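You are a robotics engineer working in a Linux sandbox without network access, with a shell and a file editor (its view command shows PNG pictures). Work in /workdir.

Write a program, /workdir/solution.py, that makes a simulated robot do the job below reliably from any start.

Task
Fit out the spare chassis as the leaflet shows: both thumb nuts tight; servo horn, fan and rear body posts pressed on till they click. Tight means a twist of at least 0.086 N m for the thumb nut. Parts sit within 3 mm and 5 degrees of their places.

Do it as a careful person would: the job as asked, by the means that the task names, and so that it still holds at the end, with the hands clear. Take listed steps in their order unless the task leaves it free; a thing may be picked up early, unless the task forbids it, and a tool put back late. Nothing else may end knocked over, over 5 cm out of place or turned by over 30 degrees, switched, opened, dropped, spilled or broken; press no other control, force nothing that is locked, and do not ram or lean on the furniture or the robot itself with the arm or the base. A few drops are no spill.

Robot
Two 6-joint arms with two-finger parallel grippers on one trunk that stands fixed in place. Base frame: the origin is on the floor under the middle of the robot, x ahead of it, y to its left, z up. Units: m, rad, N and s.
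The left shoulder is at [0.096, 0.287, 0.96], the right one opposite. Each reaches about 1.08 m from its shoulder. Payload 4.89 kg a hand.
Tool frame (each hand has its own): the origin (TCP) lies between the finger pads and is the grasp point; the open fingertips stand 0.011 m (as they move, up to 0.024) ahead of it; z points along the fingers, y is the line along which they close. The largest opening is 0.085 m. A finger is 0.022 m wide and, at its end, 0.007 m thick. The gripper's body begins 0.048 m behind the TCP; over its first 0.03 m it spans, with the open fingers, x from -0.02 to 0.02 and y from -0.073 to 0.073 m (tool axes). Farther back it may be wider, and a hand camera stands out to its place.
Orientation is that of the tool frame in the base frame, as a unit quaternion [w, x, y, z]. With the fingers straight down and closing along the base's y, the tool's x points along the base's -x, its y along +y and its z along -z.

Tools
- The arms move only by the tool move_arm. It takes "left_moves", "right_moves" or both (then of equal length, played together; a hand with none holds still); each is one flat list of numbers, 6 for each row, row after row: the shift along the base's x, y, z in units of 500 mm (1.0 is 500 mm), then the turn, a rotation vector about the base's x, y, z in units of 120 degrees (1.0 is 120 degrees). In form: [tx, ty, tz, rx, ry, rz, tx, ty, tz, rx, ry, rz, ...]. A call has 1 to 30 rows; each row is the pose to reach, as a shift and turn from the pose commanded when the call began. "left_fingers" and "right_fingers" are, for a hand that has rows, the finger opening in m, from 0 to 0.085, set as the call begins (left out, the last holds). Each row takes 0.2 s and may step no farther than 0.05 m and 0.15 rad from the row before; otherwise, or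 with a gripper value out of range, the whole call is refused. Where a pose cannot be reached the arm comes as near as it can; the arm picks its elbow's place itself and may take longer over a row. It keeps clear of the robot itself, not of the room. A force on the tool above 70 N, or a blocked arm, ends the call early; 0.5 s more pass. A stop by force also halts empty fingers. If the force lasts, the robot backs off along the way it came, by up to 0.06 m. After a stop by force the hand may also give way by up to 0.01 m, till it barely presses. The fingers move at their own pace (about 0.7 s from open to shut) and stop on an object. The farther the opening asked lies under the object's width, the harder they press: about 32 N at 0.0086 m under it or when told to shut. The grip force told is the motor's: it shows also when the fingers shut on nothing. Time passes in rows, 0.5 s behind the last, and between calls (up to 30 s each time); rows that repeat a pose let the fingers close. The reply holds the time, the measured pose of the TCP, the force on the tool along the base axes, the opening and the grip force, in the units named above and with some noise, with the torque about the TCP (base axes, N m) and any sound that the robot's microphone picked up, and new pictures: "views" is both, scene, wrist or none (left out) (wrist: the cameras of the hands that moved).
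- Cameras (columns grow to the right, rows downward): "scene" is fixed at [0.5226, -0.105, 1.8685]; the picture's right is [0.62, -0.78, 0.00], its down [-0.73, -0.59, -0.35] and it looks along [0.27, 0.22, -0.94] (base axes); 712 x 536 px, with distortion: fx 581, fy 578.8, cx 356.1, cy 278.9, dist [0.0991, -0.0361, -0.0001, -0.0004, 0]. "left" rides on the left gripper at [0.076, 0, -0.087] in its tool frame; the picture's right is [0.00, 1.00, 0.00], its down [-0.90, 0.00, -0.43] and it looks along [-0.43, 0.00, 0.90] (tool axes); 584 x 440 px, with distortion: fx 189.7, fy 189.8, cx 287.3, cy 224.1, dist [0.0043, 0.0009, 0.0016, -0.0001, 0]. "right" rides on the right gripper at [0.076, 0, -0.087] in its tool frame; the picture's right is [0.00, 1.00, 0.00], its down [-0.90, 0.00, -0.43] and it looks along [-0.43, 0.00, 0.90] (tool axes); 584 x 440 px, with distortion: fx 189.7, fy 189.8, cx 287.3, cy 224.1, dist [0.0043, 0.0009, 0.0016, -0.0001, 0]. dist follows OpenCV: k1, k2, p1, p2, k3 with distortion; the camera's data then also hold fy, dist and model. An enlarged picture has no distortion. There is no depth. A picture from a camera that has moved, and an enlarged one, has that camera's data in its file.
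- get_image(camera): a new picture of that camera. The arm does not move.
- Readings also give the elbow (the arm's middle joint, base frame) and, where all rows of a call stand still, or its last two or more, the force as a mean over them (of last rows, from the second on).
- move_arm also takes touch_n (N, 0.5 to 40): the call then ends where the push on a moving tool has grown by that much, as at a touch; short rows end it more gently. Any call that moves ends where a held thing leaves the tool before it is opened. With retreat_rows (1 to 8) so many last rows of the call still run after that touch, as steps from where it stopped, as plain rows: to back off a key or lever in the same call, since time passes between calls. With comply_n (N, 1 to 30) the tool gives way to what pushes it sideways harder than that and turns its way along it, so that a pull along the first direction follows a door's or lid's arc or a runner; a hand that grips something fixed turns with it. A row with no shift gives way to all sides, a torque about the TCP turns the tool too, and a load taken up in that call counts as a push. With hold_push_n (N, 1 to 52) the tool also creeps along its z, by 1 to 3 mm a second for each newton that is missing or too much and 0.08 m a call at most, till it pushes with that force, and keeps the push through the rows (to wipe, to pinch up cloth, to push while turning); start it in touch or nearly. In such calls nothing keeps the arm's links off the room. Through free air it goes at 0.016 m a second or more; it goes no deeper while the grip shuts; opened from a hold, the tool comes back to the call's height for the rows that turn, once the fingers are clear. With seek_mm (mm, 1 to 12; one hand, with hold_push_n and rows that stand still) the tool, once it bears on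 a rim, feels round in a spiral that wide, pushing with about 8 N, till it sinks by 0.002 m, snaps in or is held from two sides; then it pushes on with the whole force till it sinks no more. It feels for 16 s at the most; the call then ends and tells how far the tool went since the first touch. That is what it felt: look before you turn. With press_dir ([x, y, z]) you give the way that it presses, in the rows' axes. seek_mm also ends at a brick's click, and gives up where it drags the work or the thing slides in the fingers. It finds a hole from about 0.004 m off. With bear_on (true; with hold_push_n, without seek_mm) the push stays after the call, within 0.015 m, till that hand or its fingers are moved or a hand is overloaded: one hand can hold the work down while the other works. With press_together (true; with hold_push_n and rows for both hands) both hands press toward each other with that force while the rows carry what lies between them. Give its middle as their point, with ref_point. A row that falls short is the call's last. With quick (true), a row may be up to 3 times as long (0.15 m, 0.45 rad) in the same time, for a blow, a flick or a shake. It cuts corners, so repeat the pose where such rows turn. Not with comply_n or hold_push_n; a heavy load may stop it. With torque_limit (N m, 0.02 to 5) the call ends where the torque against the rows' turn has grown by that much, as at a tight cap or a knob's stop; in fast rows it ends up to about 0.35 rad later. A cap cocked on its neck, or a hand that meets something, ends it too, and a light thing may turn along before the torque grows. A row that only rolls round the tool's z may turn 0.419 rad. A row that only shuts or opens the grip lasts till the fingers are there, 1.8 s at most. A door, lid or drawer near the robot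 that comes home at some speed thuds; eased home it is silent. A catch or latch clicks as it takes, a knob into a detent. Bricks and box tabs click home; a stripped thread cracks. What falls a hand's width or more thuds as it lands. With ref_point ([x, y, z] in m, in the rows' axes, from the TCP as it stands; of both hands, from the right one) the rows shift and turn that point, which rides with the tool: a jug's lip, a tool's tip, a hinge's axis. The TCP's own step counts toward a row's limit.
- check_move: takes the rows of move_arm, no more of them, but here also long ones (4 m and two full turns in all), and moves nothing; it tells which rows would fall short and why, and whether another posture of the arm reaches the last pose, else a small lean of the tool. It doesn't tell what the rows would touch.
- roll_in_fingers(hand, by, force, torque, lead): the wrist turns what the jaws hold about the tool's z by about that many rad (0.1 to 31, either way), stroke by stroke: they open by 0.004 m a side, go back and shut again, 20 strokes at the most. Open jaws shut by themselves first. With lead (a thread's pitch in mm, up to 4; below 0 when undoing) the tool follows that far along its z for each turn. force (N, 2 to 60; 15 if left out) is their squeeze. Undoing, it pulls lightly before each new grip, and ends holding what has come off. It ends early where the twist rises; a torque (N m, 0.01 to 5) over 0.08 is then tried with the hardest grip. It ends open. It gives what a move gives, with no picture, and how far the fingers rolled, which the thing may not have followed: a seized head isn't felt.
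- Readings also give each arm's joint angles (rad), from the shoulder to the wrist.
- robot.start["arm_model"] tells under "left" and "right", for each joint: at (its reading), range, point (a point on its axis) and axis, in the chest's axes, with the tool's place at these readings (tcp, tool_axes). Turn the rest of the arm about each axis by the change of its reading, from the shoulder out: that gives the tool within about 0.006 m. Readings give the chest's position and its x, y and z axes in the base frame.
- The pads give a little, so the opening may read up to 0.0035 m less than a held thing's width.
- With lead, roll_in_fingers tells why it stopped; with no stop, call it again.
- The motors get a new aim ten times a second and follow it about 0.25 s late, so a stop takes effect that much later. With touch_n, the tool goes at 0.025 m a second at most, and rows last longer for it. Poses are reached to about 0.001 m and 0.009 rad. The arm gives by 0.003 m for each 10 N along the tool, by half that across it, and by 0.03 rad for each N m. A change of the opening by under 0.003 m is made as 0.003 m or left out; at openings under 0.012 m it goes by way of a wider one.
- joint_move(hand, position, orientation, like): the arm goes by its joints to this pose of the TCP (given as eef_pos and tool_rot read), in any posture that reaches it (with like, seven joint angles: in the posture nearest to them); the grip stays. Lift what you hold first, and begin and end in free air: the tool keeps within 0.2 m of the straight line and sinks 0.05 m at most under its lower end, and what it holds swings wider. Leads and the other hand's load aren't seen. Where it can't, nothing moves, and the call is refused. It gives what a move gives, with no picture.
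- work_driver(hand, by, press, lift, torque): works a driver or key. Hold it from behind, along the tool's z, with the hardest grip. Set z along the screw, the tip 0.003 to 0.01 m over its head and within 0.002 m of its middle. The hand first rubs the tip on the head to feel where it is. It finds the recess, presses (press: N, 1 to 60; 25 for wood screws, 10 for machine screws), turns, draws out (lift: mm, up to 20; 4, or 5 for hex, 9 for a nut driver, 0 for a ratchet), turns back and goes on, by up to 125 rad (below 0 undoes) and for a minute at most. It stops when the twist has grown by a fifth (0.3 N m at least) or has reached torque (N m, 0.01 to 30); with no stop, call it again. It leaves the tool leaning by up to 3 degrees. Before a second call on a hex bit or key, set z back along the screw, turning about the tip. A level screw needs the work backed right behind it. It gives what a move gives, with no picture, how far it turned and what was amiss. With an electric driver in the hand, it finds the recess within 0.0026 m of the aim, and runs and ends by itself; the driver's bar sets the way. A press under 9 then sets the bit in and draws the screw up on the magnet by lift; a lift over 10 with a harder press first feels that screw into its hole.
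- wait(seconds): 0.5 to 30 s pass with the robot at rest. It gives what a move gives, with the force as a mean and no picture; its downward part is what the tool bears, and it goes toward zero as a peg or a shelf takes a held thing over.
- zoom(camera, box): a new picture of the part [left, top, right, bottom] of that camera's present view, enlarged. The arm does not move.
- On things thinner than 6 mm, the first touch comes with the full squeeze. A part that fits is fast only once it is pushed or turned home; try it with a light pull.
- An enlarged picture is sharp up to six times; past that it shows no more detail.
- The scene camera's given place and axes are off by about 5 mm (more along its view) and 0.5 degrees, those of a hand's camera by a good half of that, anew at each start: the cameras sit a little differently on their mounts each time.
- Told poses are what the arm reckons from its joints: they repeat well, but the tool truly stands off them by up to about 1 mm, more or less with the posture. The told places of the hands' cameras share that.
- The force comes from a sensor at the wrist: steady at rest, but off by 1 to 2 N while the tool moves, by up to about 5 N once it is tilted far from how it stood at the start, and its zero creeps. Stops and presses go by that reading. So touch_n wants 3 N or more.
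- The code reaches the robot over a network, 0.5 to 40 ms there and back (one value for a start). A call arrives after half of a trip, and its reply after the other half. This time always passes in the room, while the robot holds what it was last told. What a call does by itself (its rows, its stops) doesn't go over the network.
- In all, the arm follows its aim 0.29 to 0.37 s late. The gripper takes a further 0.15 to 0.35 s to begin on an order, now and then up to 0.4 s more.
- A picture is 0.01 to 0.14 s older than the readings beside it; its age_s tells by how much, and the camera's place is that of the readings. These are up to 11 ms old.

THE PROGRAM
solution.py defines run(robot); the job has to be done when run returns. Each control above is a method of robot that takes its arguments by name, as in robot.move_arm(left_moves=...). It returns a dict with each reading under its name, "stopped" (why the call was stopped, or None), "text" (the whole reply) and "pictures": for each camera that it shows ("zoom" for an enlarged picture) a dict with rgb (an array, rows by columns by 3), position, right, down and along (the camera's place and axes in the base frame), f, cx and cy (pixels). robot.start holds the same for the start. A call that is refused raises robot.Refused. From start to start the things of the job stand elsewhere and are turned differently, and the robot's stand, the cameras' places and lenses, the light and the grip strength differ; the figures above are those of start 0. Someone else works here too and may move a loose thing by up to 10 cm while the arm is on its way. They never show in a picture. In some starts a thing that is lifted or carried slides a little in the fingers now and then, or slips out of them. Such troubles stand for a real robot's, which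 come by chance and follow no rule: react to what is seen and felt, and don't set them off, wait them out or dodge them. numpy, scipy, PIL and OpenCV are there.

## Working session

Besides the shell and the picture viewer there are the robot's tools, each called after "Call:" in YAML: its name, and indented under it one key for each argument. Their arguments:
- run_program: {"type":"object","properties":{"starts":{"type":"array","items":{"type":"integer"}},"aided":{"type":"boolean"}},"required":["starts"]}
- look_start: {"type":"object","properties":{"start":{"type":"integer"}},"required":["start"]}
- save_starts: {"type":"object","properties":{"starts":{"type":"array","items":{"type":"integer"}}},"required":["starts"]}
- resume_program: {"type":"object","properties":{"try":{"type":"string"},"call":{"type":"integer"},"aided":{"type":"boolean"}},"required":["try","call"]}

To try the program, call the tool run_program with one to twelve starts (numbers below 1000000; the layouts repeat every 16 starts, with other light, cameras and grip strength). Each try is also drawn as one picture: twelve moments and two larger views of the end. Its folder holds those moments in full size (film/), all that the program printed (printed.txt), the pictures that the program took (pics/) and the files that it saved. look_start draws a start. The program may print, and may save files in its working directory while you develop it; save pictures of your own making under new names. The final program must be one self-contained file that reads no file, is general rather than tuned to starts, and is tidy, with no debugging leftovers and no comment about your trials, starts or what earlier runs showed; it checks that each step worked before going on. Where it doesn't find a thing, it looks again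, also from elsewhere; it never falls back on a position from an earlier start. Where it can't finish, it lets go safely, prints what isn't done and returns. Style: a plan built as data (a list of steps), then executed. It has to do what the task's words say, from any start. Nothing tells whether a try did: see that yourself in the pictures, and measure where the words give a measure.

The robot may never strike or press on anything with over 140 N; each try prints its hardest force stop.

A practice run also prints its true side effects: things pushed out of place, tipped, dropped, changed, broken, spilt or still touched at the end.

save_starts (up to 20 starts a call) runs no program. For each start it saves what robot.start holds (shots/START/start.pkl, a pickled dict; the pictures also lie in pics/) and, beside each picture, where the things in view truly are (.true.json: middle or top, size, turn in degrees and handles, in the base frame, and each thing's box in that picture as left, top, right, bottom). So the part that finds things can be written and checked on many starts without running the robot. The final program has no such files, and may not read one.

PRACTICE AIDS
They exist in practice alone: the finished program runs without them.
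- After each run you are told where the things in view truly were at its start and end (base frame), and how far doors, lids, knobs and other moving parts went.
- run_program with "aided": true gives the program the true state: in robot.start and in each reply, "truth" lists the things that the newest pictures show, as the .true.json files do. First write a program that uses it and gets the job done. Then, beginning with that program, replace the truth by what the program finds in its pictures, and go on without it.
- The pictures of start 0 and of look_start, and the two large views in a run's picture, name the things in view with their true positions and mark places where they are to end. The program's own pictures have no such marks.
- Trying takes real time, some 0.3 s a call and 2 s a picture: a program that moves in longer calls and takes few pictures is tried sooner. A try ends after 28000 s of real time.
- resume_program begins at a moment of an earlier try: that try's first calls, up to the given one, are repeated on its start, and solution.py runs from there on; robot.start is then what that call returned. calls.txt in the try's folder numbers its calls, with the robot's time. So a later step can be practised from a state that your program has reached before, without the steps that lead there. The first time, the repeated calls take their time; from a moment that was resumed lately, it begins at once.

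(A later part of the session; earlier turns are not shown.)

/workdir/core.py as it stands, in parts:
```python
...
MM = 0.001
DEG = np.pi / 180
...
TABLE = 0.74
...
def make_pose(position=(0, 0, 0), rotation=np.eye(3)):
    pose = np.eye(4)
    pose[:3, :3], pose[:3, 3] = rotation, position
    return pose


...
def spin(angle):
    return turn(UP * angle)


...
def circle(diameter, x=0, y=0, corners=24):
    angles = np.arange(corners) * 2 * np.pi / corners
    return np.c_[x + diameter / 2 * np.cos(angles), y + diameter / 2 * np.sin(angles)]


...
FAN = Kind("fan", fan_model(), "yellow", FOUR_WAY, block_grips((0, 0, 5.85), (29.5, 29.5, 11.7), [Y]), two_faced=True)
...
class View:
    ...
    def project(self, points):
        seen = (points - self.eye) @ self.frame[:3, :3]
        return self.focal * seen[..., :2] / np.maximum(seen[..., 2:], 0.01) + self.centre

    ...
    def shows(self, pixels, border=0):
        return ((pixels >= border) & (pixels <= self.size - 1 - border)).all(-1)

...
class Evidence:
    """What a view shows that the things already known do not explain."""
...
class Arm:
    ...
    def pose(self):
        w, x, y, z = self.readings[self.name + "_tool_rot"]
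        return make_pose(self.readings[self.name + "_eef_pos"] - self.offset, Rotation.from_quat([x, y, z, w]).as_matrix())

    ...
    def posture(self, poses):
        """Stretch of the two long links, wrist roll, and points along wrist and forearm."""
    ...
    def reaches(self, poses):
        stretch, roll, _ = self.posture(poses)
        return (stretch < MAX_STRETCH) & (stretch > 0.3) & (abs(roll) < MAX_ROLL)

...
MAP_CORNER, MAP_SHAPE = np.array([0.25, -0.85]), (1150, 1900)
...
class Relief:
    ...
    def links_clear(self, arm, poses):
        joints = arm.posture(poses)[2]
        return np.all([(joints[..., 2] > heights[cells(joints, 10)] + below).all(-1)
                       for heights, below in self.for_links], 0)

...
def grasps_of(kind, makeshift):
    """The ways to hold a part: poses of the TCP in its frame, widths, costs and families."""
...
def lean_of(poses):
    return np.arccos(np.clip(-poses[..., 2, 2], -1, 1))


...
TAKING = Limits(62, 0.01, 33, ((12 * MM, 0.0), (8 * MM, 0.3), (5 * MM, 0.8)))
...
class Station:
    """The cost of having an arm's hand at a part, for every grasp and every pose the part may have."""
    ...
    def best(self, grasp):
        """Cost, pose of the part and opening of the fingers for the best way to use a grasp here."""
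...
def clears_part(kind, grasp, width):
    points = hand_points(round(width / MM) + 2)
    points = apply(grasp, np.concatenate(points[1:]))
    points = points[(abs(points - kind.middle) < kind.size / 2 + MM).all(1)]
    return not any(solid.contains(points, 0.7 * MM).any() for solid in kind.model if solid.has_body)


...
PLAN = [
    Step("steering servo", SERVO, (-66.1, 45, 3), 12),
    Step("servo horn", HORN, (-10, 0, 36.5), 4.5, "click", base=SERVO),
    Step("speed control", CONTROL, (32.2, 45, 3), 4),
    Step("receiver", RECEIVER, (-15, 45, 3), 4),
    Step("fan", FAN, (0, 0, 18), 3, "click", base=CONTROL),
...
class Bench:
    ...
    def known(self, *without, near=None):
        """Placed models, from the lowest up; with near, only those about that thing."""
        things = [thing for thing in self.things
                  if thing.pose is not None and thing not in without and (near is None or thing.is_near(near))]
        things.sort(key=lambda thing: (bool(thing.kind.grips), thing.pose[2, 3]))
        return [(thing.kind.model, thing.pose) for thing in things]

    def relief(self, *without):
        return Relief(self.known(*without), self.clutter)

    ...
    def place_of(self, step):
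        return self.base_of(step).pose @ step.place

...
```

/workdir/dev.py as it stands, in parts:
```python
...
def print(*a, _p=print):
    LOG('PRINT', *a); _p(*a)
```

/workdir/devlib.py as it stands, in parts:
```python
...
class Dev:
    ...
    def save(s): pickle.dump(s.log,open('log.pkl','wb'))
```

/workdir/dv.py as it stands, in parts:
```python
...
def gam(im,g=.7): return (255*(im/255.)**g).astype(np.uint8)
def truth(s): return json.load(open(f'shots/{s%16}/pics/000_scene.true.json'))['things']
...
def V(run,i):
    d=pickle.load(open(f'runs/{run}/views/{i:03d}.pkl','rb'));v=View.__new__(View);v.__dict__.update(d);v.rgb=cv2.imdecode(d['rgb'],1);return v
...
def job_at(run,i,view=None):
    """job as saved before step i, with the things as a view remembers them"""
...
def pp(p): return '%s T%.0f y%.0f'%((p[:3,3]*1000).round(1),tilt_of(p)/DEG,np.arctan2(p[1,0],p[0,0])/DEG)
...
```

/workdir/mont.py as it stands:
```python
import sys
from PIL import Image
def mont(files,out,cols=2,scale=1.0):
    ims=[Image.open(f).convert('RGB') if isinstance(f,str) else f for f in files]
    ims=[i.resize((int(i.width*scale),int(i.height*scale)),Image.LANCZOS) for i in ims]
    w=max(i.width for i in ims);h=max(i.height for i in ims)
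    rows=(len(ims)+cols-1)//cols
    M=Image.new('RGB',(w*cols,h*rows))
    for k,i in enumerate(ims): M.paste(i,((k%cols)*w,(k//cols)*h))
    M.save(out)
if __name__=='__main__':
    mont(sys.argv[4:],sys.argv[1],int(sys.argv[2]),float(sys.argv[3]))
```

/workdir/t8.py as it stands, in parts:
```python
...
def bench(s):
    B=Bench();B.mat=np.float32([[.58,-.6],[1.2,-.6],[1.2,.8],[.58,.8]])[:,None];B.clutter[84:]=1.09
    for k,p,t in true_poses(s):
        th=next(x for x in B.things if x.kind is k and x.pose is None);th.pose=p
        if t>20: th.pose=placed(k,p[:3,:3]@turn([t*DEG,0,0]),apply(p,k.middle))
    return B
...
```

View /workdir/runs/033_start86/film.png

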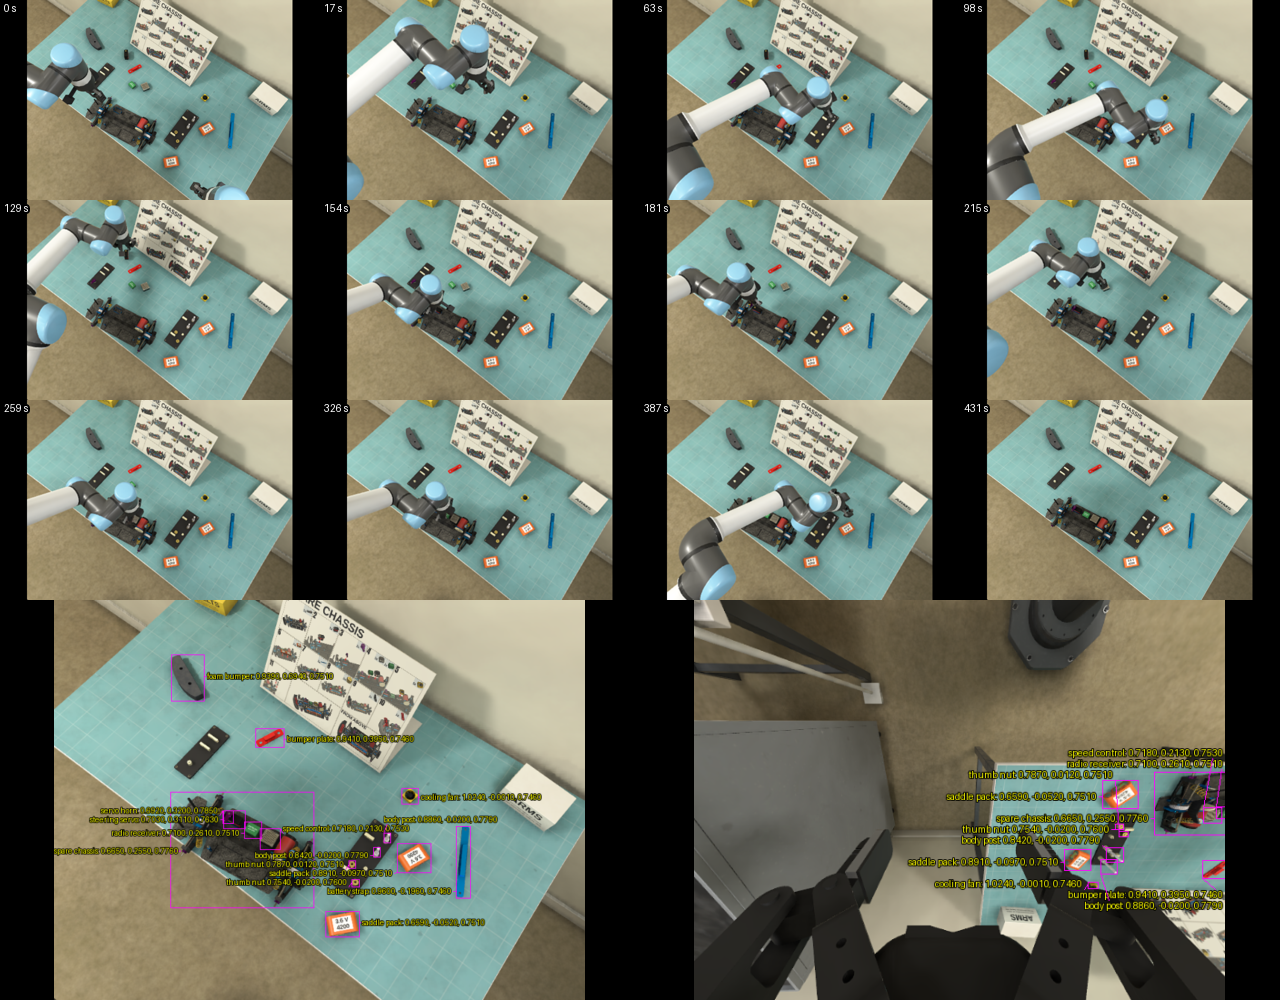

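```bash
cd /workdir && ls runs/033_start86 runs/033_start86/pics | head -120 && tail -30 runs/033_start86/calls.txt | cut -c1-200; cat dev.py; cat o.py
```

```text
runs/033_start86:
calls.txt
film
film.png
pics
printed.txt
solution.py

runs/033_start86/pics:
000_left.json
000_left.png
000_right.json
000_right.png
000_scene.json
000_scene.png
005_zoom.json
005_zoom.png
008_zoom.json
008_zoom.png
012_zoom.json
012_zoom.png
018_zoom.json
018_zoom.png
022_zoom.json
022_zoom.png
025_zoom.json
025_zoom.png
029_zoom.json
029_zoom.png
033_zoom.json
033_zoom.png
036_zoom.json
036_zoom.png
040_zoom.json
040_zoom.png
043_zoom.json
043_zoom.png
047_zoom.json
047_zoom.png
050_zoom.json
050_zoom.png
054_zoom.json
054_zoom.png
057_zoom.json
057_zoom.png
061_zoom.json
061_zoom.png
064_zoom.json
064_zoom.png
068_zoom.json
068_zoom.png
071_zoom.json
071_zoom.png
075_zoom.json
075_zoom.png
078_zoom.json
078_zoom.png
082_zoom.json
082_zoom.png
087_zoom.json
087_zoom.png
092_zoom.json
092_zoom.png
096_zoom.json
096_zoom.png
103_zoom.json
103_zoom.png
106_zoom.json
106_zoom.png
110_zoom.json
110_zoom.png
114_zoom.json
114_zoom.png
119_zoom.json
119_zoom.png
124_zoom.json
124_zoom.png
127_zoom.json
127_zoom.png
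133_zoom.json
133_zoom.png
138_zoom.json
138_zoom.png
147_zoom.json
147_zoom.png
151_zoom.json
151_zoom.png
154_zoom.json
154_zoom.png
158_zoom.json
158_zoom.png
163_zoom.json
163_zoom.png
168_zoom.json
168_zoom.png
171_zoom.json
171_zoom.png
177_zoom.json
177_zoom.png
182_zoom.json
182_zoom.png
185_zoom.json
185_zoom.png
189_zoom.json
189_zoom.png
194_zoom.json
194_zoom.png
201_zoom.json
201_zoom.png
204_zoom.json
204_zoom.png
207_zoom.json
207_zoom.png
213_zoom.json
213_zoom.png
218_zoom.json
218_zoom.png
221_zoom.json
221_zoom.png
228_zoom.json
243 388.4 s wait
244 388.5 s zoom
245 390.1 s move_arm
246 391.2 s wait
247 391.2 s zoom
248 394.9 s move_arm
249 395.9 s wait
250 395.9 s zoom
251 397.5 s move_arm
252 398.6 s wait
253 398.6 s zoom
254 407.3 s move_arm
255 408.3 s wait
256 408.4 s zoom
257 410.0 s move_arm
258 411.0 s wait
259 411.1 s zoom
260 414.1 s move_arm
261 415.1 s wait
262 415.1 s zoom
263 417.1 s move_arm
264 418.2 s wait
265 418.2 s zoom
266 421.1 s move_arm
267 422.1 s wait
268 422.2 s zoom
269 423.9 s move_arm
270 425.0 s wait
271 425.0 s zoom
272 431.4 s move_arm


# ======== development harness
import pickle, time, traceback, functools, os, io
np.set_printoptions(precision=2, suppress=True, linewidth=200)
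_D = dict(n=0, views=0, t0=time.time(), log=None, truth=None)
def LOG(*a):
    if _D['log'] is None: _D['log'] = open('log.txt', 'w')
    _D['log'].write(' '.join(map(str, a)) + '\n'); _D['log'].flush()
def _pp(p): return '%s T%.1f y%.1f' % ((p[:3, 3] * 1000).round(1), tilt_of(p) / DEG, np.arctan2(p[1, 0], p[0, 0]) / DEG)
_call = Arm.call
def _call2(self, control, **a):
    r = _call(self, control, **a); _D['n'] += 1; R = self.readings
    if control != 'zoom':
        o = ' '.join(str(len(v) // 6) if k.endswith('moves') else '%s=%s' % (k.replace('left_', '').replace('right_', '')[:5], np.round(v, 4).tolist() if not isinstance(v, (str, bool)) else v) for k, v in a.items() if k not in ('hand', 'press_dir'))
        if control != 'wait' or r or R.get('sound'):
            LOG('  #%d %.0fs %s %s -> %s L%.0f F%s Mz%.2f w%.1f g%.0f' % (_D['n'], R['t'], control[:4], o, (self.pose[:3, 3] * 1000).round(1), lean_of(self.pose) / DEG,
                self.force.round(1), R[self.name + '_moment'][2], self.width * 1000, R[self.name + '_grasp_force']), 'TOUCH' if r and 'as much as was asked' in r else r or '',
                ' | '.join(l for l in R['text'].split('\n') if l and not l.startswith(('t:', 'left_', 'right_', 'chest', 'left joints', 'right joints', 'stopped in row'))))
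    return r
Arm.call = _call2
_look = Arm.look
def _look2(self, *a, **k):
    v = _look(self, *a, **k); v.index = _D['views']; _D['views'] += 1
    d = dict(v.__dict__); d['rgb'] = cv2.imencode('.png', v.rgb)[1]; d['truth'] = self.readings.get('truth'); d['call'] = _D['n']
    d['things'] = [(t.kind.name, t.pose, t.held, t.step and t.step.name) for t in _D['job'].bench.things]
    os.makedirs('views', exist_ok=True); pickle.dump(d, open('views/%03d.pkl' % v.index, 'wb'))
    LOG('  view %d zoom %.1f' % (v.index, v.focal / 190))
    return v
Arm.look = _look2
def _show(x):
    if isinstance(x, Thing): return x.kind.name
    if isinstance(x, Step): return x.name
    if isinstance(x, Arm): return x.name
    if isinstance(x, Kind): return x.name
    if isinstance(x, View): return 'v%d' % x.index
    if isinstance(x, Route): return '%s c%.1f lean %.0f/%.0f w%.0f/%.0f/%.0f' % (x.arm.name, x.cost, lean_of(x.source @ x.grasp) / DEG, lean_of(x.target @ x.grasp) / DEG, x.width / MM, x.opening / MM, x.release / MM)
    if isinstance(x, np.ndarray) and x.shape == (4, 4): return _pp(x)
    if isinstance(x, (float, np.floating)): return '%.3g' % x
    if isinstance(x, (bool, np.bool_, int, str)) or x is None: return str(x)
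    if isinstance(x, tuple): return ' '.join(map(_show, x))
    return ''
def _trace(f, before=False):
    @functools.wraps(f)
    def g(*a, **k):
        if before: LOG('>', f.__name__, *map(_show, a))
        t = time.process_time()
        try: r = f(*a, **k)
        except Trouble as e:
            LOG('!', f.__name__, e); raise
        if not before or r is not None: LOG('=', f.__name__, *map(_show, a), '->', _show(r), '[%.0fs]' % (time.process_time() - t) if time.process_time() - t > 2 else '')
        return r
    return g
for _n in [n for n in vars(Job) if callable(getattr(Job, n)) and n not in ('__init__', 'go', 'sight', 'height_left', 'follow_held', 'follow_chassis', 'refit', 'guesses', 'sits', 'still_held', 'is_fast', 'shows_in_hand', 'touch_down', 'stroke_start', 'views_of', 'let_go', 'park', 'carry', 'learn_held')]:
    setattr(Job, _n, _trace(getattr(Job, _n), True))
Bench.route = _trace(Bench.route); Bench.place_aside = _trace(Bench.place_aside); locate = _trace(locate); mount_error = _trace(mount_error)
_mt = Bench.matches
def _mt2(self, thing, views, tumbled=False):
    t = time.process_time(); r = _mt(self, thing, views, tumbled)
    LOG('  matches', thing.kind.name, 'tumbled' * tumbled, ' | '.join('%.2f %s' % (q, _pp(p)) for q, p in r[:2]), '[%.0fs]' % (time.process_time() - t)); return r
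Bench.matches = _mt2
_fe = fit_edges
def fit_edges(sights, pose, *a, **k):
    p, s = _fe(sights, pose, *a, **k)
    import sys
    who = sys._getframe(1).f_code.co_name
    if who not in ('<listcomp>', 'refine', 'mount_error', 'follow_held', '<genexpr>'):
        ax = k.get('axes', np.eye(3))
        L = sys._getframe(1).f_locals; name = (L.get('thing') or L.get('part')).kind.name
        LOG('  fit %s %s share %.2f d%s r%s -> %s' % (who, name, s, ((p - pose)[:3, 3] @ ax * 1000).round(2), (turn_vector(p[:3, :3] @ pose[:3, :3].T) @ ax / DEG).round(2), _pp(p)))
    _D['shares'].append(s)
    return p, s
_D['shares'] = []
_fh = Job.follow_held
def _fh2(self, view, part):
    _D['shares'] = []
    h = part.held; s = _fh(self, view, part); g = part.held
    LOG('  held %s share %.2f/%.2f d%s r%s' % (part.kind.name, _D['shares'][0], max(_D['shares'][1:]), ((g - h)[:3, 3] * 1000).round(2), (turn_vector(g[:3, :3] @ h[:3, :3].T) / DEG).round(2))); return s
Job.follow_held = _fh2
_cf = Job.confirm
def _cf2(self, part, step, height=0.0, leeway=1.0):
    _D['shares'] = []
    try: _cf(self, part, step, height, leeway)
    finally:
        d, a = part.kind.gap(part.pose, raised(self.bench.place_of(step), height)); LOG('  confirmed', step.name, 'shares', np.round(_D['shares'][1:3], 2), 'off %.1f %.1f' % (d / MM, a / DEG))
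Job.confirm = _cf2
_hl = Job.height_left
def _hl2(self, *a):
    r = _hl(self, *a)
    if _D.get('left') != round(r * 1000, 1): LOG('  left %.1f' % (r * 1000))
    _D['left'] = round(r * 1000, 1); return r
Job.height_left = _hl2
def _save(job, tag):
    st = dict(n=_D['n'], views=_D['views'], active=job.active and job.active.name, mat=job.bench.mat, clutter=job.bench.clutter,
              job={k: v for k, v in vars(job).items() if k not in ('readings', 'arms', 'bench', 'active')},
              things=[{k: (v.name if k == 'step' and v else v) for k, v in vars(t).items() if k != 'kind'} for t in job.bench.things],
              arms={n: {k: v for k, v in vars(a).items() if k not in ('robot', 'readings')} for n, a in job.arms.items()},
              readings={k: v for k, v in job.readings.items() if k != 'pictures'})
    os.makedirs('states', exist_ok=True); pickle.dump(st, open('states/%s.pkl' % tag, 'wb')); LOG('STATE', tag, 'call', _D['n'])
def _load(robot, path):
    st = pickle.load(open(path, 'rb')); job = Job(type('R', (), dict(start=dict(st['readings'], pictures={n: d['lens'] for n, d in st['arms'].items()})))); job.__dict__.update(st['job'])
    for n, d in st['arms'].items():
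        a = job.arms[n]; a.__dict__.update(d); a.robot = robot
    job.active = job.arms.get(st['active']); job.bench.mat, job.bench.clutter = st['mat'], st['clutter']
    for t, d in zip(job.bench.things, st['things']):
        t.__dict__.update(d); t.step = next((s for s in PLAN if s.name == d['step']), None)
    _D.update(n=st['n'], views=st['views']); return job
_KINDS = {'spare chassis': CHASSIS, 'saddle pack': PACK, 'battery strap': STRAP, 'steering servo': SERVO, 'radio receiver': RECEIVER, 'speed control': CONTROL, 'foam bumper': BUMPER, 'bumper plate': PLATE, 'thumb nut': NUT, 'body post': POST, 'servo horn': HORN, 'cooling fan': FAN}
def _verdict(truth):
    T = [t for t in truth if t['name'] in _KINDS]
    c = next(t for t in T if t['name'] == 'spare chassis'); R = spin(c['yaw'] * DEG)
    C = make_pose(np.array(c['centre']) * [1, 1, 0] + UP * TABLE + R @ [0.016, 0, 0], R); out = []
    for step in PLAN:
        P = C @ step.place if step.base is CHASSIS else C @ next(s for s in PLAN if s.kind is step.base).place @ step.place
        m = apply(P, step.kind.middle); t = min((t for t in T if _KINDS[t['name']] is step.kind), key=lambda t: np.linalg.norm(t['centre'] - m), default=None)
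        if t is None: out.append(step.name + ' ?'); continue
        d = (t['centre'] - m) @ R * 1000; n = len(step.kind.symmetries); a = (t['yaw'] - np.arctan2(P[1, 0], P[0, 0]) / DEG + 180 / n) % (360 / n) - 180 / n
        out.append('%s%s %s y%.0f T%.0f' % ('**' if np.linalg.norm(d) > 2.5 or t['tilt'] > 3 or (n < 9 and abs(a) > 3) else '', step.name.split()[-1], ','.join('%.0f' % x for x in d), a * (n < 9), t['tilt']))
    return '; '.join(out)
RESUME, UNTIL, SKIP = None, 99, ()
def run(robot):
    failed = []
    try:
        if RESUME:
            job = _D['job'] = _load(robot, '/workdir/runs/%s/states/%d.pkl' % RESUME)
        else:
            job = _D['job'] = Job(robot); job.survey()
        for i, step in enumerate(PLAN):
            if (RESUME[1] if RESUME else 0) <= i < UNTIL and i not in SKIP and len(failed) < 2:
                _save(job, i)
                try: job.carry_out(step)
                except Trouble: failed.append(step.name); job.finish()
        _save(job, min(UNTIL, 14))
        job.finish()
        if job.readings.get('truth') is not None:
            v = _verdict(robot.get_image(camera='scene')['truth']); LOG('VERDICT', v); print(';'.join(x for x in v.split(';') if '**' in x) or 'all in place')
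    except Exception:
        LOG(traceback.format_exc()); print(traceback.format_exc()[-150:])
    print('failed', failed, 'real %.0f cpu %.0f robot %.0f calls %d' % (time.time() - _D['t0'], time.process_time(), job.readings['t'], _D['n']))
def print(*a, _p=print):
    LOG('PRINT', *a); _p(*a)
ATTEMPTS = 8
```

```bash
cd /workdir && cp solution.py old/solution_033.py && cp -r src old/src_6 && cat dv.py t8.py t12.py t13.py; cat cl.sh; printf 'ATTEMPTS = 3\nUNTIL = 5\n' > o.py && ./build.sh dev.py o.py
```

```text
from core import *
import pickle,json,glob,sys
from PIL import Image
from mont import mont
np.set_printoptions(precision=3,suppress=True,linewidth=200)
def loadv(run):
    out=[]
    for d in pickle.load(open(run+'/log.pkl','rb')):
        v=View.__new__(View);v.__dict__.update(d);v.mat_rgb=d.get("mat_rgb",mat_colour(v.rgb,MAT_RGB/2));out.append(v)
    return out
def gam(im,g=.7): return (255*(im/255.)**g).astype(np.uint8)
def truth(s): return json.load(open(f'shots/{s%16}/pics/000_scene.true.json'))['things']
def draw(v,items,scale=1.5,crop=False):
    im=cv2.resize(gam(v.rgb),None,fx=scale,fy=scale,interpolation=cv2.INTER_CUBIC);Q=[]
    for model,pose in items:
        p,t=v.outline(model,pose,[],max(.0008,3*v.depth(pose[:3,3])/v.focal/scale));q=(v.project(apply(pose,p))+.5)*scale-.5;Q.append(q)
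        for u in q: cv2.circle(im,tuple((u*16).astype(int)),12,(255,0,255),-1,cv2.LINE_AA,4)
    if crop and len(Q[0]):
        lo=np.maximum(Q[0].min(0)-30,0).astype(int);hi=(Q[0].max(0)+30).astype(int);im=im[lo[1]:hi[1],lo[0]:hi[0]]
    return Image.fromarray(im)
KINDS={'spare chassis':CHASSIS,'saddle pack':PACK,'battery strap':STRAP,'steering servo':SERVO,'radio receiver':RECEIVER,'speed control':CONTROL,'foam bumper':BUMPER,'bumper plate':PLATE,'thumb nut':NUT,'body post':POST,'servo horn':HORN,'cooling fan':FAN}
def true_poses(s,T=None):
    out=[];T=T or truth(s);ys=[t for t in truth(s) if 'post' in t['name']][0]['centre'][1]
    out+=[(WIDE_STAND,make_pose((.82,ys+.0195,.74)),0),(NARROW_STAND,make_pose((.8,ys+.53,.74)),0)]
    for t in T:
        k=KINDS[t['name']];R=spin(t['yaw']*DEG);c=np.array(t['centre'])-R@k.middle
        if abs(c[2]-.74)<.0012 or k is CHASSIS: c[2]=.74
        out.append((k,make_pose(c,R),t['tilt']))
    return out
def err(k,p,q):
    a=min(difference(p,q@make_pose(rotation=S))[1] for S in k.symmetries)
    return np.linalg.norm(apply(p,k.middle)-apply(q,k.middle))*1000,a/DEG
BY={k.name:k for k in (CHASSIS,WIDE_STAND,NARROW_STAND,SERVO,HORN,CONTROL,RECEIVER,FAN,PACK,STRAP,NUT,BUMPER,PLATE,POST)}
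def V(run,i):
    d=pickle.load(open(f'runs/{run}/views/{i:03d}.pkl','rb'));v=View.__new__(View);v.__dict__.update(d);v.rgb=cv2.imdecode(d['rgb'],1);return v
def nxt(run,i,name):
    """poses of things as the following view remembers them"""
    try: w=V(run,i+1)
    except Exception: w=V(run,i)
    return [(BY[n].model,p) for n,p,h,s in w.things if name in n and p is not None]
def job_at(run,i,view=None):
    """job as saved before step i, with the things as a view remembers them"""
    import core
    st=pickle.load(open(f'runs/{run}/states/{i}.pkl','rb'))
    job=Job(type('R',(),dict(start=dict(st['readings'],pictures={n:d['lens'] for n,d in st['arms'].items()}))))
    for n,d in st['arms'].items(): job.arms[n].__dict__.update(d)
    job.bench.mat,job.bench.clutter=st['mat'],st['clutter']
    for t,d in zip(job.bench.things,st['things']):
        t.__dict__.update(d);t.step=next((s for s in PLAN if s.name==d['step']),None)
    if view is not None:
        for t,(n,p,h,s) in zip(job.bench.things,V(run,view).things):
            t.pose=p;t.step=next((x for x in PLAN if x.name==s),None)
    return job
def pp(p): return '%s T%.0f y%.0f'%((p[:3,3]*1000).round(1),tilt_of(p)/DEG,np.arctan2(p[1,0],p[0,0])/DEG)
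def show(r): return r and '%s c%.1f lean %.0f/%.0f w%.0f/%.0f/%.0f -> %s'%(r.arm.name,r.cost,lean_of(r.source@r.grasp)/DEG,lean_of(r.target@r.grasp)/DEG,r.width/MM,r.opening/MM,r.release/MM,pp(r.target))
from dv import *
import time
S0=pickle.load(open('shots/0/start.pkl','rb'));A=[Arm(None,h,dict(S0)) for h in('left','right')]
def settle(k,p):
    """where a tipped part comes to lie"""
    c=k.middle.copy()
    if k in(STRAP,PLATE): c[2]=.0046
    if k is SERVO: c[2]=.017
    d=-p[2,:3];rng=np.random.default_rng(0)
    for _ in range(1500):
        D=unit(d+np.r_[np.zeros((1,3)),rng.normal(size=(60,3))*rng.choice([.0003,.003,.02],(60,3))]);d=D[((k.corners-c)@D.T).max(0).argmin()]
    R=swing(p[:3,:3]@d,-UP)@p[:3,:3]
    if R[2,2]>.99: R=swing(R[:,2],UP)@R
    q=placed(k,R,apply(p,k.middle));return raised(q,TABLE-apply(q,k.corners)[:,2].min())
def chain(B,part,st):
    o='';t0=time.time()
    for k in range(6):
        try: r,fin=B.route(A,part,st)
        except Trouble: o+='NONE';break
        o+='%s%.0f/%.0f(%.1f)'%(r.arm.name[0],lean_of(r.source@r.grasp)/DEG,lean_of(r.target@r.grasp)/DEG,r.cost);part.pose=r.target
        if fin: break
        part.pose=settle(part.kind,r.target)
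        if tilt_of(r.target)>.02: o+='T%.0f>%.0f '%(tilt_of(r.target)/DEG,tilt_of(part.pose)/DEG)
    if time.time()-t0>8: o+='[%.0fs]'%(time.time()-t0)
    return o
def bench(s):
    B=Bench();B.mat=np.float32([[.58,-.6],[1.2,-.6],[1.2,.8],[.58,.8]])[:,None];B.clutter[84:]=1.09
    for k,p,t in true_poses(s):
        th=next(x for x in B.things if x.kind is k and x.pose is None);th.pose=p
        if t>20: th.pose=placed(k,p[:3,:3]@turn([t*DEG,0,0]),apply(p,k.middle))
    return B
if __name__=='__main__':
  for s in map(int,sys.argv[1:]):
    B=bench(s);o=''
    for st in PLAN:
        part=next(x for x in B.things if x.kind is st.kind and not x.step);c=chain(B,part,st)
        if c.count('(')!=1 or '[' in c or 'NONE' in c: o+=' '+st.name.split()[-1][:4]+':'+c
        part.step=st;part.pose=B.place_of(st)
    print(s,o,flush=True)
from t8 import *
names=sys.argv[1:]
for st in PLAN:
    if st.name.split()[-1] not in names or 'rear' in st.name or 'battery side' in st.name: continue
    k=st.kind;seen=[]
    for tip in [turn([a*DEG,0,0]) for a in(95,-95,178)]+[turn([0,a*DEG,0]) for a in(90,-90)]:
        p=settle(k,placed(k,spin(.5)@tip,np.array([.8,-.4,.8])))
        if tilt_of(p)<.1 or any(min(np.linalg.norm(p[2,:3]-S@q) for S in k.symmetries)<.15 for q in seen): continue
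        seen.append(p[2,:3])
        B=bench(0)
        for s2 in PLAN[:PLAN.index(st)]:
            t=next(x for x in B.things if x.kind is s2.kind and not x.step);t.step=s2;t.pose=B.place_of(s2)
        part=next(x for x in B.things if x.kind is k and not x.step);part.pose=p
        print(k.name,p[2,:3].round(1),chain(B,part,st),flush=True)
from t8 import *
st=PLAN[4]
for s in map(int,sys.argv[1:]):
    B=bench(s)
    for s2 in PLAN[:4]:
        t=next(x for x in B.things if x.kind is s2.kind and not x.step);t.step=s2;t.pose=B.place_of(s2)
    part=next(x for x in B.things if x.kind is FAN);part.pose=FAN.overturned(B.place_of(st))
    print(s,chain(B,part,st),flush=True)
#!/bin/bash
# cl.sh run from to : compact log lines
sed -n "$2,$3p" runs/$1/log.txt | grep -v "^> \(find\|inspect\|let_go\|park\|mount\|put_in\|carry_out\)\|^= inspect\|^! \|^= overview\|${X:-^zzz}" | sed -e 's/  */ /g' -e 's/finge=/f=/' -e "${MZ:-s/ Mz[-0-9.]*//}" -e 's/ move / m/' -e 's/ L0 / /' -e 's/fit refit /~/' -e 's/share //' -e 's/\(steering\|battery\|thumb\|foam\|speed\|body\) //g' | cut -c1-${W:-140}
```

Call:
run_program:
  starts: [86]
  aided: true

```text
start 86: the program ran to its end; ended at 327 s after 204 calls; force stops 0; side effects: none; picture: runs/034_start86/film.png
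truly, at the start (base frame, m): spare chassis middle [0.665, 0.255, 0.776], turned -81.0 degrees; saddle pack middle [0.891, -0.097, 0.751], turned 157.0 degrees; saddle pack middle [0.659, -0.052, 0.751], turned -43.0 degrees; battery strap middle [0.96, -0.196, 0.746], turned -154.0 degrees; steering servo middle [0.975, 0.479, 0.76], turned -141.0 degrees; radio receiver middle [0.855, 0.343, 0.748], turned 80.0 degrees; speed control middle [0.888, 0.283, 0.75], turned -118.0 degrees; foam bumper middle [0.939, 0.694, 0.751], turned -23.0 degrees; bumper plate middle [0.941, 0.395, 0.746], turned 159.0 degrees; thumb nut middle [0.754, -0.02, 0.76], turned -90.0 degrees; body post middle [0.842, -0.02, 0.779], turned -90.0 degrees; thumb nut middle [0.787, 0.012, 0.751], turned -92.0 degrees; body post middle [0.886, -0.02, 0.779], turned -90.0 degrees; servo horn middle [0.745, 0.51, 0.761], turned -90.0 degrees; cooling fan middle [1.024, -0.001, 0.746], turned -99.0 degrees
truly, at the end (base frame, m): spare chassis middle [0.665, 0.255, 0.776], turned -81.0 degrees; saddle pack middle [0.891, -0.097, 0.751], turned 157.0 degrees; saddle pack middle [0.659, -0.052, 0.751], turned -43.0 degrees; battery strap middle [0.96, -0.196, 0.746], turned -154.0 degrees; steering servo middle [0.703, 0.311, 0.763], turned -81.0 degrees; radio receiver middle [0.71, 0.261, 0.751], turned -81.0 degrees; speed control middle [0.717, 0.213, 0.753], turned 98.0 degrees; foam bumper middle [0.939, 0.694, 0.751], turned -23.0 degrees; bumper plate middle [0.941, 0.395, 0.746], turned 159.0 degrees; thumb nut middle [0.754, -0.02, 0.76], turned -90.0 degrees; body post middle [0.842, -0.02, 0.779], turned -90.0 degrees; thumb nut middle [0.787, 0.012, 0.751], turned -92.0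 degrees; body post middle [0.886, -0.02, 0.779], turned -90.0 degrees; servo horn middle [0.692, 0.32, 0.785], turned -81.0 degrees; cooling fan middle [1.024, -0.001, 0.746], turned -99.0 degrees
At the fan: there is no way to take the fan.
At the fan: there is no way to take the fan.
At the fan: there is no way to take the fan.
 **fan 261,270,-21 y-18 T0; **pack 322,-7,-4 y38 T0; **pack 250,-7,-4 y38 T0; **strap 476,267,-26 y-73 T0; **nut 324,129,-23 y0 T0; **nut 162,129,-23 y-0 T0; **bumper -228,339,-3 y58 T0; **plate 63,295,-25 y-30 T0; **post 125,105,-27 y0 T0; **post 125,159,-27 y0 T0
failed ['fan'] real 422 cpu 96 robot 326 calls 203
```

```bash
cd /workdir && export OMP_NUM_THREADS=1 && cat > t14.py <<'E'
from dv import *
job=job_at('034_start86',4);B=job.bench
for t in B.things: print(t.kind.name, t.pose is not None and pp(t.pose))
part=next(t for t in B.things if t.kind is FAN)
im=np.clip((B.relief().coarse-TABLE)/0.1*255,0,255).astype(np.uint8)
im=cv2.resize(im,None,fx=5,fy=5,interpolation=cv2.INTER_NEAREST)[::-1,::-1]
Image.fromarray(im).save('relief86.png')
rel=B.relief(part)
for arm in job.arms.values():
    poses,widths,costs,fams=grasps_of(FAN,True)
    src=[part.pose@make_pose(rotation=s) for s in FAN.symmetries]
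    hands=(np.array(src)[:,None]@poses[None]).reshape(-1,4,4)
    lean=lean_of(hands)/DEG
    ok=lean<62
    l=hands.copy();l[:,2,3]+=.08
    r=arm.reaches(hands);r2=arm.reaches(l);c=rel.links_clear(arm,hands)
    print(arm.name,ok.sum(),(ok&r).sum(),(ok&r&r2).sum(),(ok&r&r2&c).sum(),np.unique(lean[ok&r&r2].round()),np.unique(lean[ok&r&r2&c].round()), arm.posture(hands[ok])[0].min())
    S=Station(arm,rel,poses,widths,src,0,TAKING,.08);print(np.isfinite(S.bounds).sum(), sum(S.best(i)[0]<np.inf for i in np.flatnonzero(np.isfinite(S.bounds.min(1)))))
E
python t14.py
```

```text
chassis [667.6 240.5 739.8] T0 y-81
wide stand [820.1   0.2 739.8] T0 y-0
narrow stand [799.9 509.6 740.8] T0 y0
foam bumper [939.2 693.5 740. ] T0 y-22
battery pack [658.2 -52.  740. ] T0 y138
battery pack [890.2 -97.7 740. ] T0 y156
battery strap [ 959.9 -196.7  740. ] T0 y26
bumper plate [939.6 395.  740. ] T0 y156
steering servo [701.9 312.7 742.9] T0 y-81
speed control [717.  215.4 742.6] T0 y-82
receiver [709.7 261.3 743.1] T0 y-81
fan [1025.    -0.6  740.1] T0 y-9
servo horn [700.4 322.2 779.6] T0 y-82
body post [842.5 -20.  756.5] T0 y2
body post [886.3 -19.8 757. ] T0 y-13
thumb nut [786.8  12.3 746.6] T0 y-26
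thumb nut [754.3 -19.9 754.2] T0 y-11
right 10924 0 0 0 [] [] 0.80732234756677
0 0
left 10924 504 504 147 [37. 45. 52. 60.] [37. 45.] 0.7788913025946348
0 0
```

View /workdir/relief86.png

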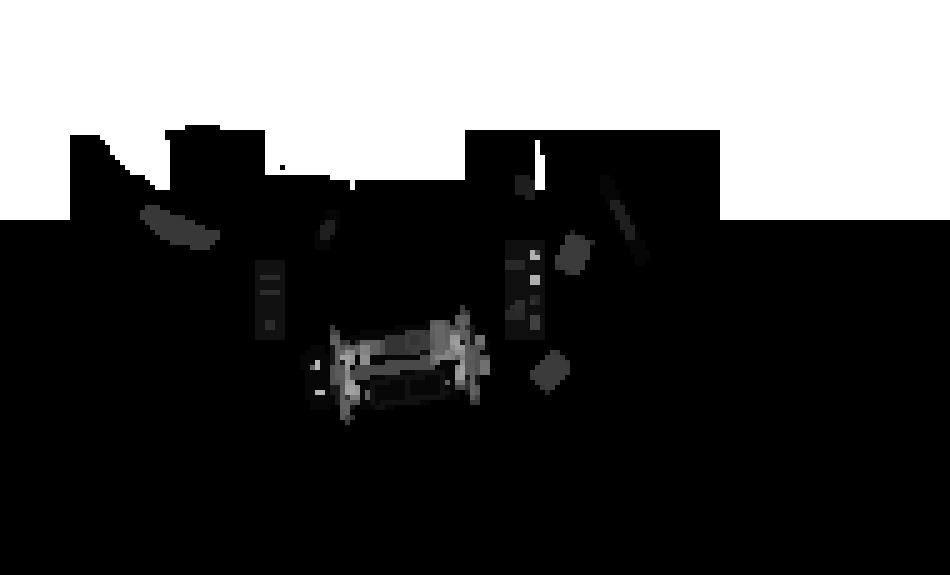

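```bash
cd /workdir && export OMP_NUM_THREADS=1 && grep -n "view \|overview" runs/034_start86/log.txt | head -12; cat > t15.py <<'E'
from dv import *
run=sys.argv[1]
job=job_at(run,0);B=job.bench
ims=[]
for i in (2,5,6):
    v=V(run,i);E=Evidence(v,B.known(),.07);im=gam(v.rgb).copy();im[E.clutter]=im[E.clutter]//2+np.uint8([100,0,100])
    places = np.moveaxis(np.indices(B.clutter.shape), 0, -1) * 10 * MM + MAP_CORNER + 5 * MM
    P=np.dstack([places,np.full(B.clutter.shape,TABLE)])[B.clutter>TABLE+.1]
    for u in v.project(P):
        if v.shows(u): cv2.circle(im,tuple(u.astype(int)),1,(255,0,0),-1)
    ims.append(im)
Image.fromarray(np.hstack(ims[::-1])).save('cl86.png')
E
python t15.py 034_start86
```

```text
2:> overview  0
6:  view 0 zoom 3.2
8:  view 1 zoom 4.7
11:  view 2 zoom 1.6
16:  view 3 zoom 3.2
18:  view 4 zoom 4.7
21:  view 5 zoom 1.6
23:  view 6 zoom 1.6
24:= overview  0 ->  [2s]
46:  view 7 zoom 5.1
48:  view 8 zoom 4.5
55:  view 9 zoom 4.6
```

View /workdir/cl86.png

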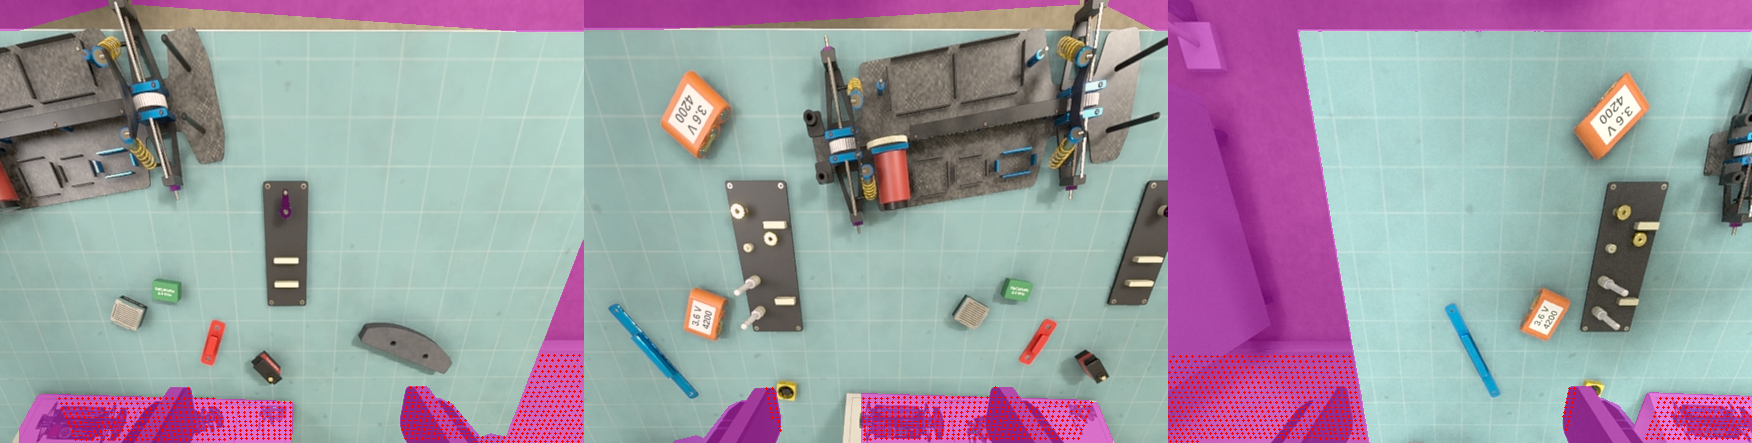

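```bash
cd /workdir && export OMP_NUM_THREADS=1 && cat > t16.py <<'E'
from t8 import *
print([a.base for a in A])
rows=[]
for s in range(16):
    for t in truth(s):
        c=np.array(t['centre']);rows.append((min(np.linalg.norm((c-a.base)[:2]) for a in A),min(np.linalg.norm(c-[.096,.287*q,.96]) for q in(1,-1)),s,t['name'],c.round(3),round(t['yaw'])))
rows.sort(key=lambda r:-r[0])
for r in rows[:22]: print('%.3f %.3f'%r[:2],*r[2:])
P=np.array([r[4] for r in rows]);print(P.min(0),P.max(0))
for s in range(16):
    t=truth(s)[0];print(s,t['name'],np.round(t['centre'],3),round(t['yaw']))
E
python t16.py; grep -h "no longer where" runs/0{29,32,33}_*/printed.txt | wc -l
```

```text
[array([0.06, 0.42, 0.96]), array([ 0.06, -0.42,  0.96])]
1.051 0.994 6 cooling fan [ 1.024 -0.001  0.746] -99
1.029 0.972 5 speed control [ 1.002 -0.006  0.75 ] 59
1.022 0.982 9 saddle pack [ 1.046 -0.15   0.751] -47
1.009 0.957 14 speed control [ 0.999 -0.051  0.75 ] -118
1.007 0.955 15 speed control [1.   0.06 0.75] -164
1.007 0.953 13 speed control [0.994 0.045 0.75 ] 90
1.001 0.948 3 cooling fan [ 0.984 -0.035  0.746] 136
0.997 0.946 14 cooling fan [0.99  0.062 0.746] 8
0.989 0.997 7 foam bumper [1.045 0.511 0.751] 132
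0.983 0.928 9 cooling fan [0.961 0.027 0.746] 134
0.980 0.927 15 cooling fan [ 0.964 -0.042  0.746] 164
0.979 0.990 0 foam bumper [1.033 0.528 0.751] -138
0.978 0.980 10 foam bumper [1.037 0.463 0.751] -91
0.978 0.924 10 saddle pack [ 0.963 -0.045  0.751] 88
0.976 0.919 2 radio receiver [ 0.948 -0.014  0.748] 29
0.972 0.923 2 speed control [ 0.971 -0.081  0.75 ] -8
0.966 0.922 11 speed control [ 0.978 -0.12   0.75 ] -43
0.964 0.918 4 cooling fan [0.967 0.093 0.746] -3
0.960 0.934 8 radio receiver [1.005 0.249 0.748] 75
0.960 0.972 3 foam bumper [1.014 0.527 0.751] -174
0.949 0.903 12 battery strap [ 0.952 -0.095  0.746] 77
0.948 0.900 1 saddle pack [0.949 0.092 0.751] 32
[ 0.627 -0.43   0.746] [1.046 0.7   0.779]
0 spare chassis [0.712 0.206 0.776] -76
1 spare chassis [0.736 0.267 0.776] 104
2 spare chassis [0.705 0.163 0.776] 90
3 spare chassis [0.824 0.277 0.776] -91
4 spare chassis [0.748 0.054 0.776] -96
5 spare chassis [0.788 0.293 0.776] -91
6 spare chassis [0.665 0.255 0.776] -81
7 spare chassis [0.746 0.267 0.776] 86
8 spare chassis [0.725 0.067 0.776] -94
9 spare chassis [0.811 0.178 0.776] -92
10 spare chassis [0.713 0.144 0.776] -86
11 spare chassis [0.75  0.102 0.776] -95
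12 spare chassis [0.722 0.028 0.776] -72
13 spare chassis [0.711 0.214 0.776] -88
14 spare chassis [0.817 0.147 0.776] -96
15 spare chassis [0.791 0.068 0.776] -92
11
```

```bash
cd /workdir && export OMP_NUM_THREADS=1 && cat > t17.py <<'E'
from t8 import *
idx=[int(a) for a in sys.argv[1:]]
for i in idx:
    st=PLAN[i];k=st.kind
    for R in (1.04,1.07,1.10):
        B=bench(6);B.clutter[:]=TABLE;B.mat=np.float32([[.58,-.6],[1.25,-.6],[1.25,.8],[.58,.8]])[:,None]
        for s2 in PLAN[:i]:
            t=next(x for x in B.things if x.kind is s2.kind and not x.step);t.step=s2;t.pose=B.place_of(s2)
        part=next(x for x in B.things if x.kind is k and not x.step)
        for x in B.things:
            if x.kind.grips and x is not part and not x.step: x.pose=None
        o=''
        for yaw in range(0,180 if len(k.symmetries)<4 else 90,15):
            part.pose=make_pose((.06+np.sqrt(R*R-.37**2),.05,TABLE),spin(yaw*DEG));rel=B.relief(part)
            poses,widths,costs,fams=grasps_of(k,True);src=[part.pose@make_pose(rotation=s) for s in k.symmetries];ok=False
            for arm in A:
                S=Station(arm,rel,poses,widths,src,0,TAKING,.08)
                ok=ok or any(clears_part(k,poses[g],widths[g]) and S.best(g)[0]<np.inf for g in np.flatnonzero(np.isfinite(S.bounds.min(1))))
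            o+='#' if ok else '.'
        print(k.name,R,o,flush=True)
E
(python t17.py 0 2 3 4 > a.txt &  python t17.py 5 7 10 11 > b.txt; wait); cat a.txt b.txt
```

```text
steering servo 1.04 ############
steering servo 1.07 #..###...###
steering servo 1.1 ............
speed control 1.04 ############
speed control 1.07 #..###...###
speed control 1.1 ............
receiver 1.04 #######.####
receiver 1.07 ...###...###
receiver 1.1 ............
fan 1.04 #.####
fan 1.07 ....##
fan 1.1 ......
battery pack 1.04 ############
battery pack 1.07 #..###...###
battery pack 1.1 ..........#.
battery strap 1.04 ####....####
battery strap 1.07 #........###
battery strap 1.1 ..........#.
foam bumper 1.04 .#########..
foam bumper 1.07 ...####.....
foam bumper 1.1 ............
bumper plate 1.04 #######.####
bumper plate 1.07 ....#....###
bumper plate 1.1 ............
```

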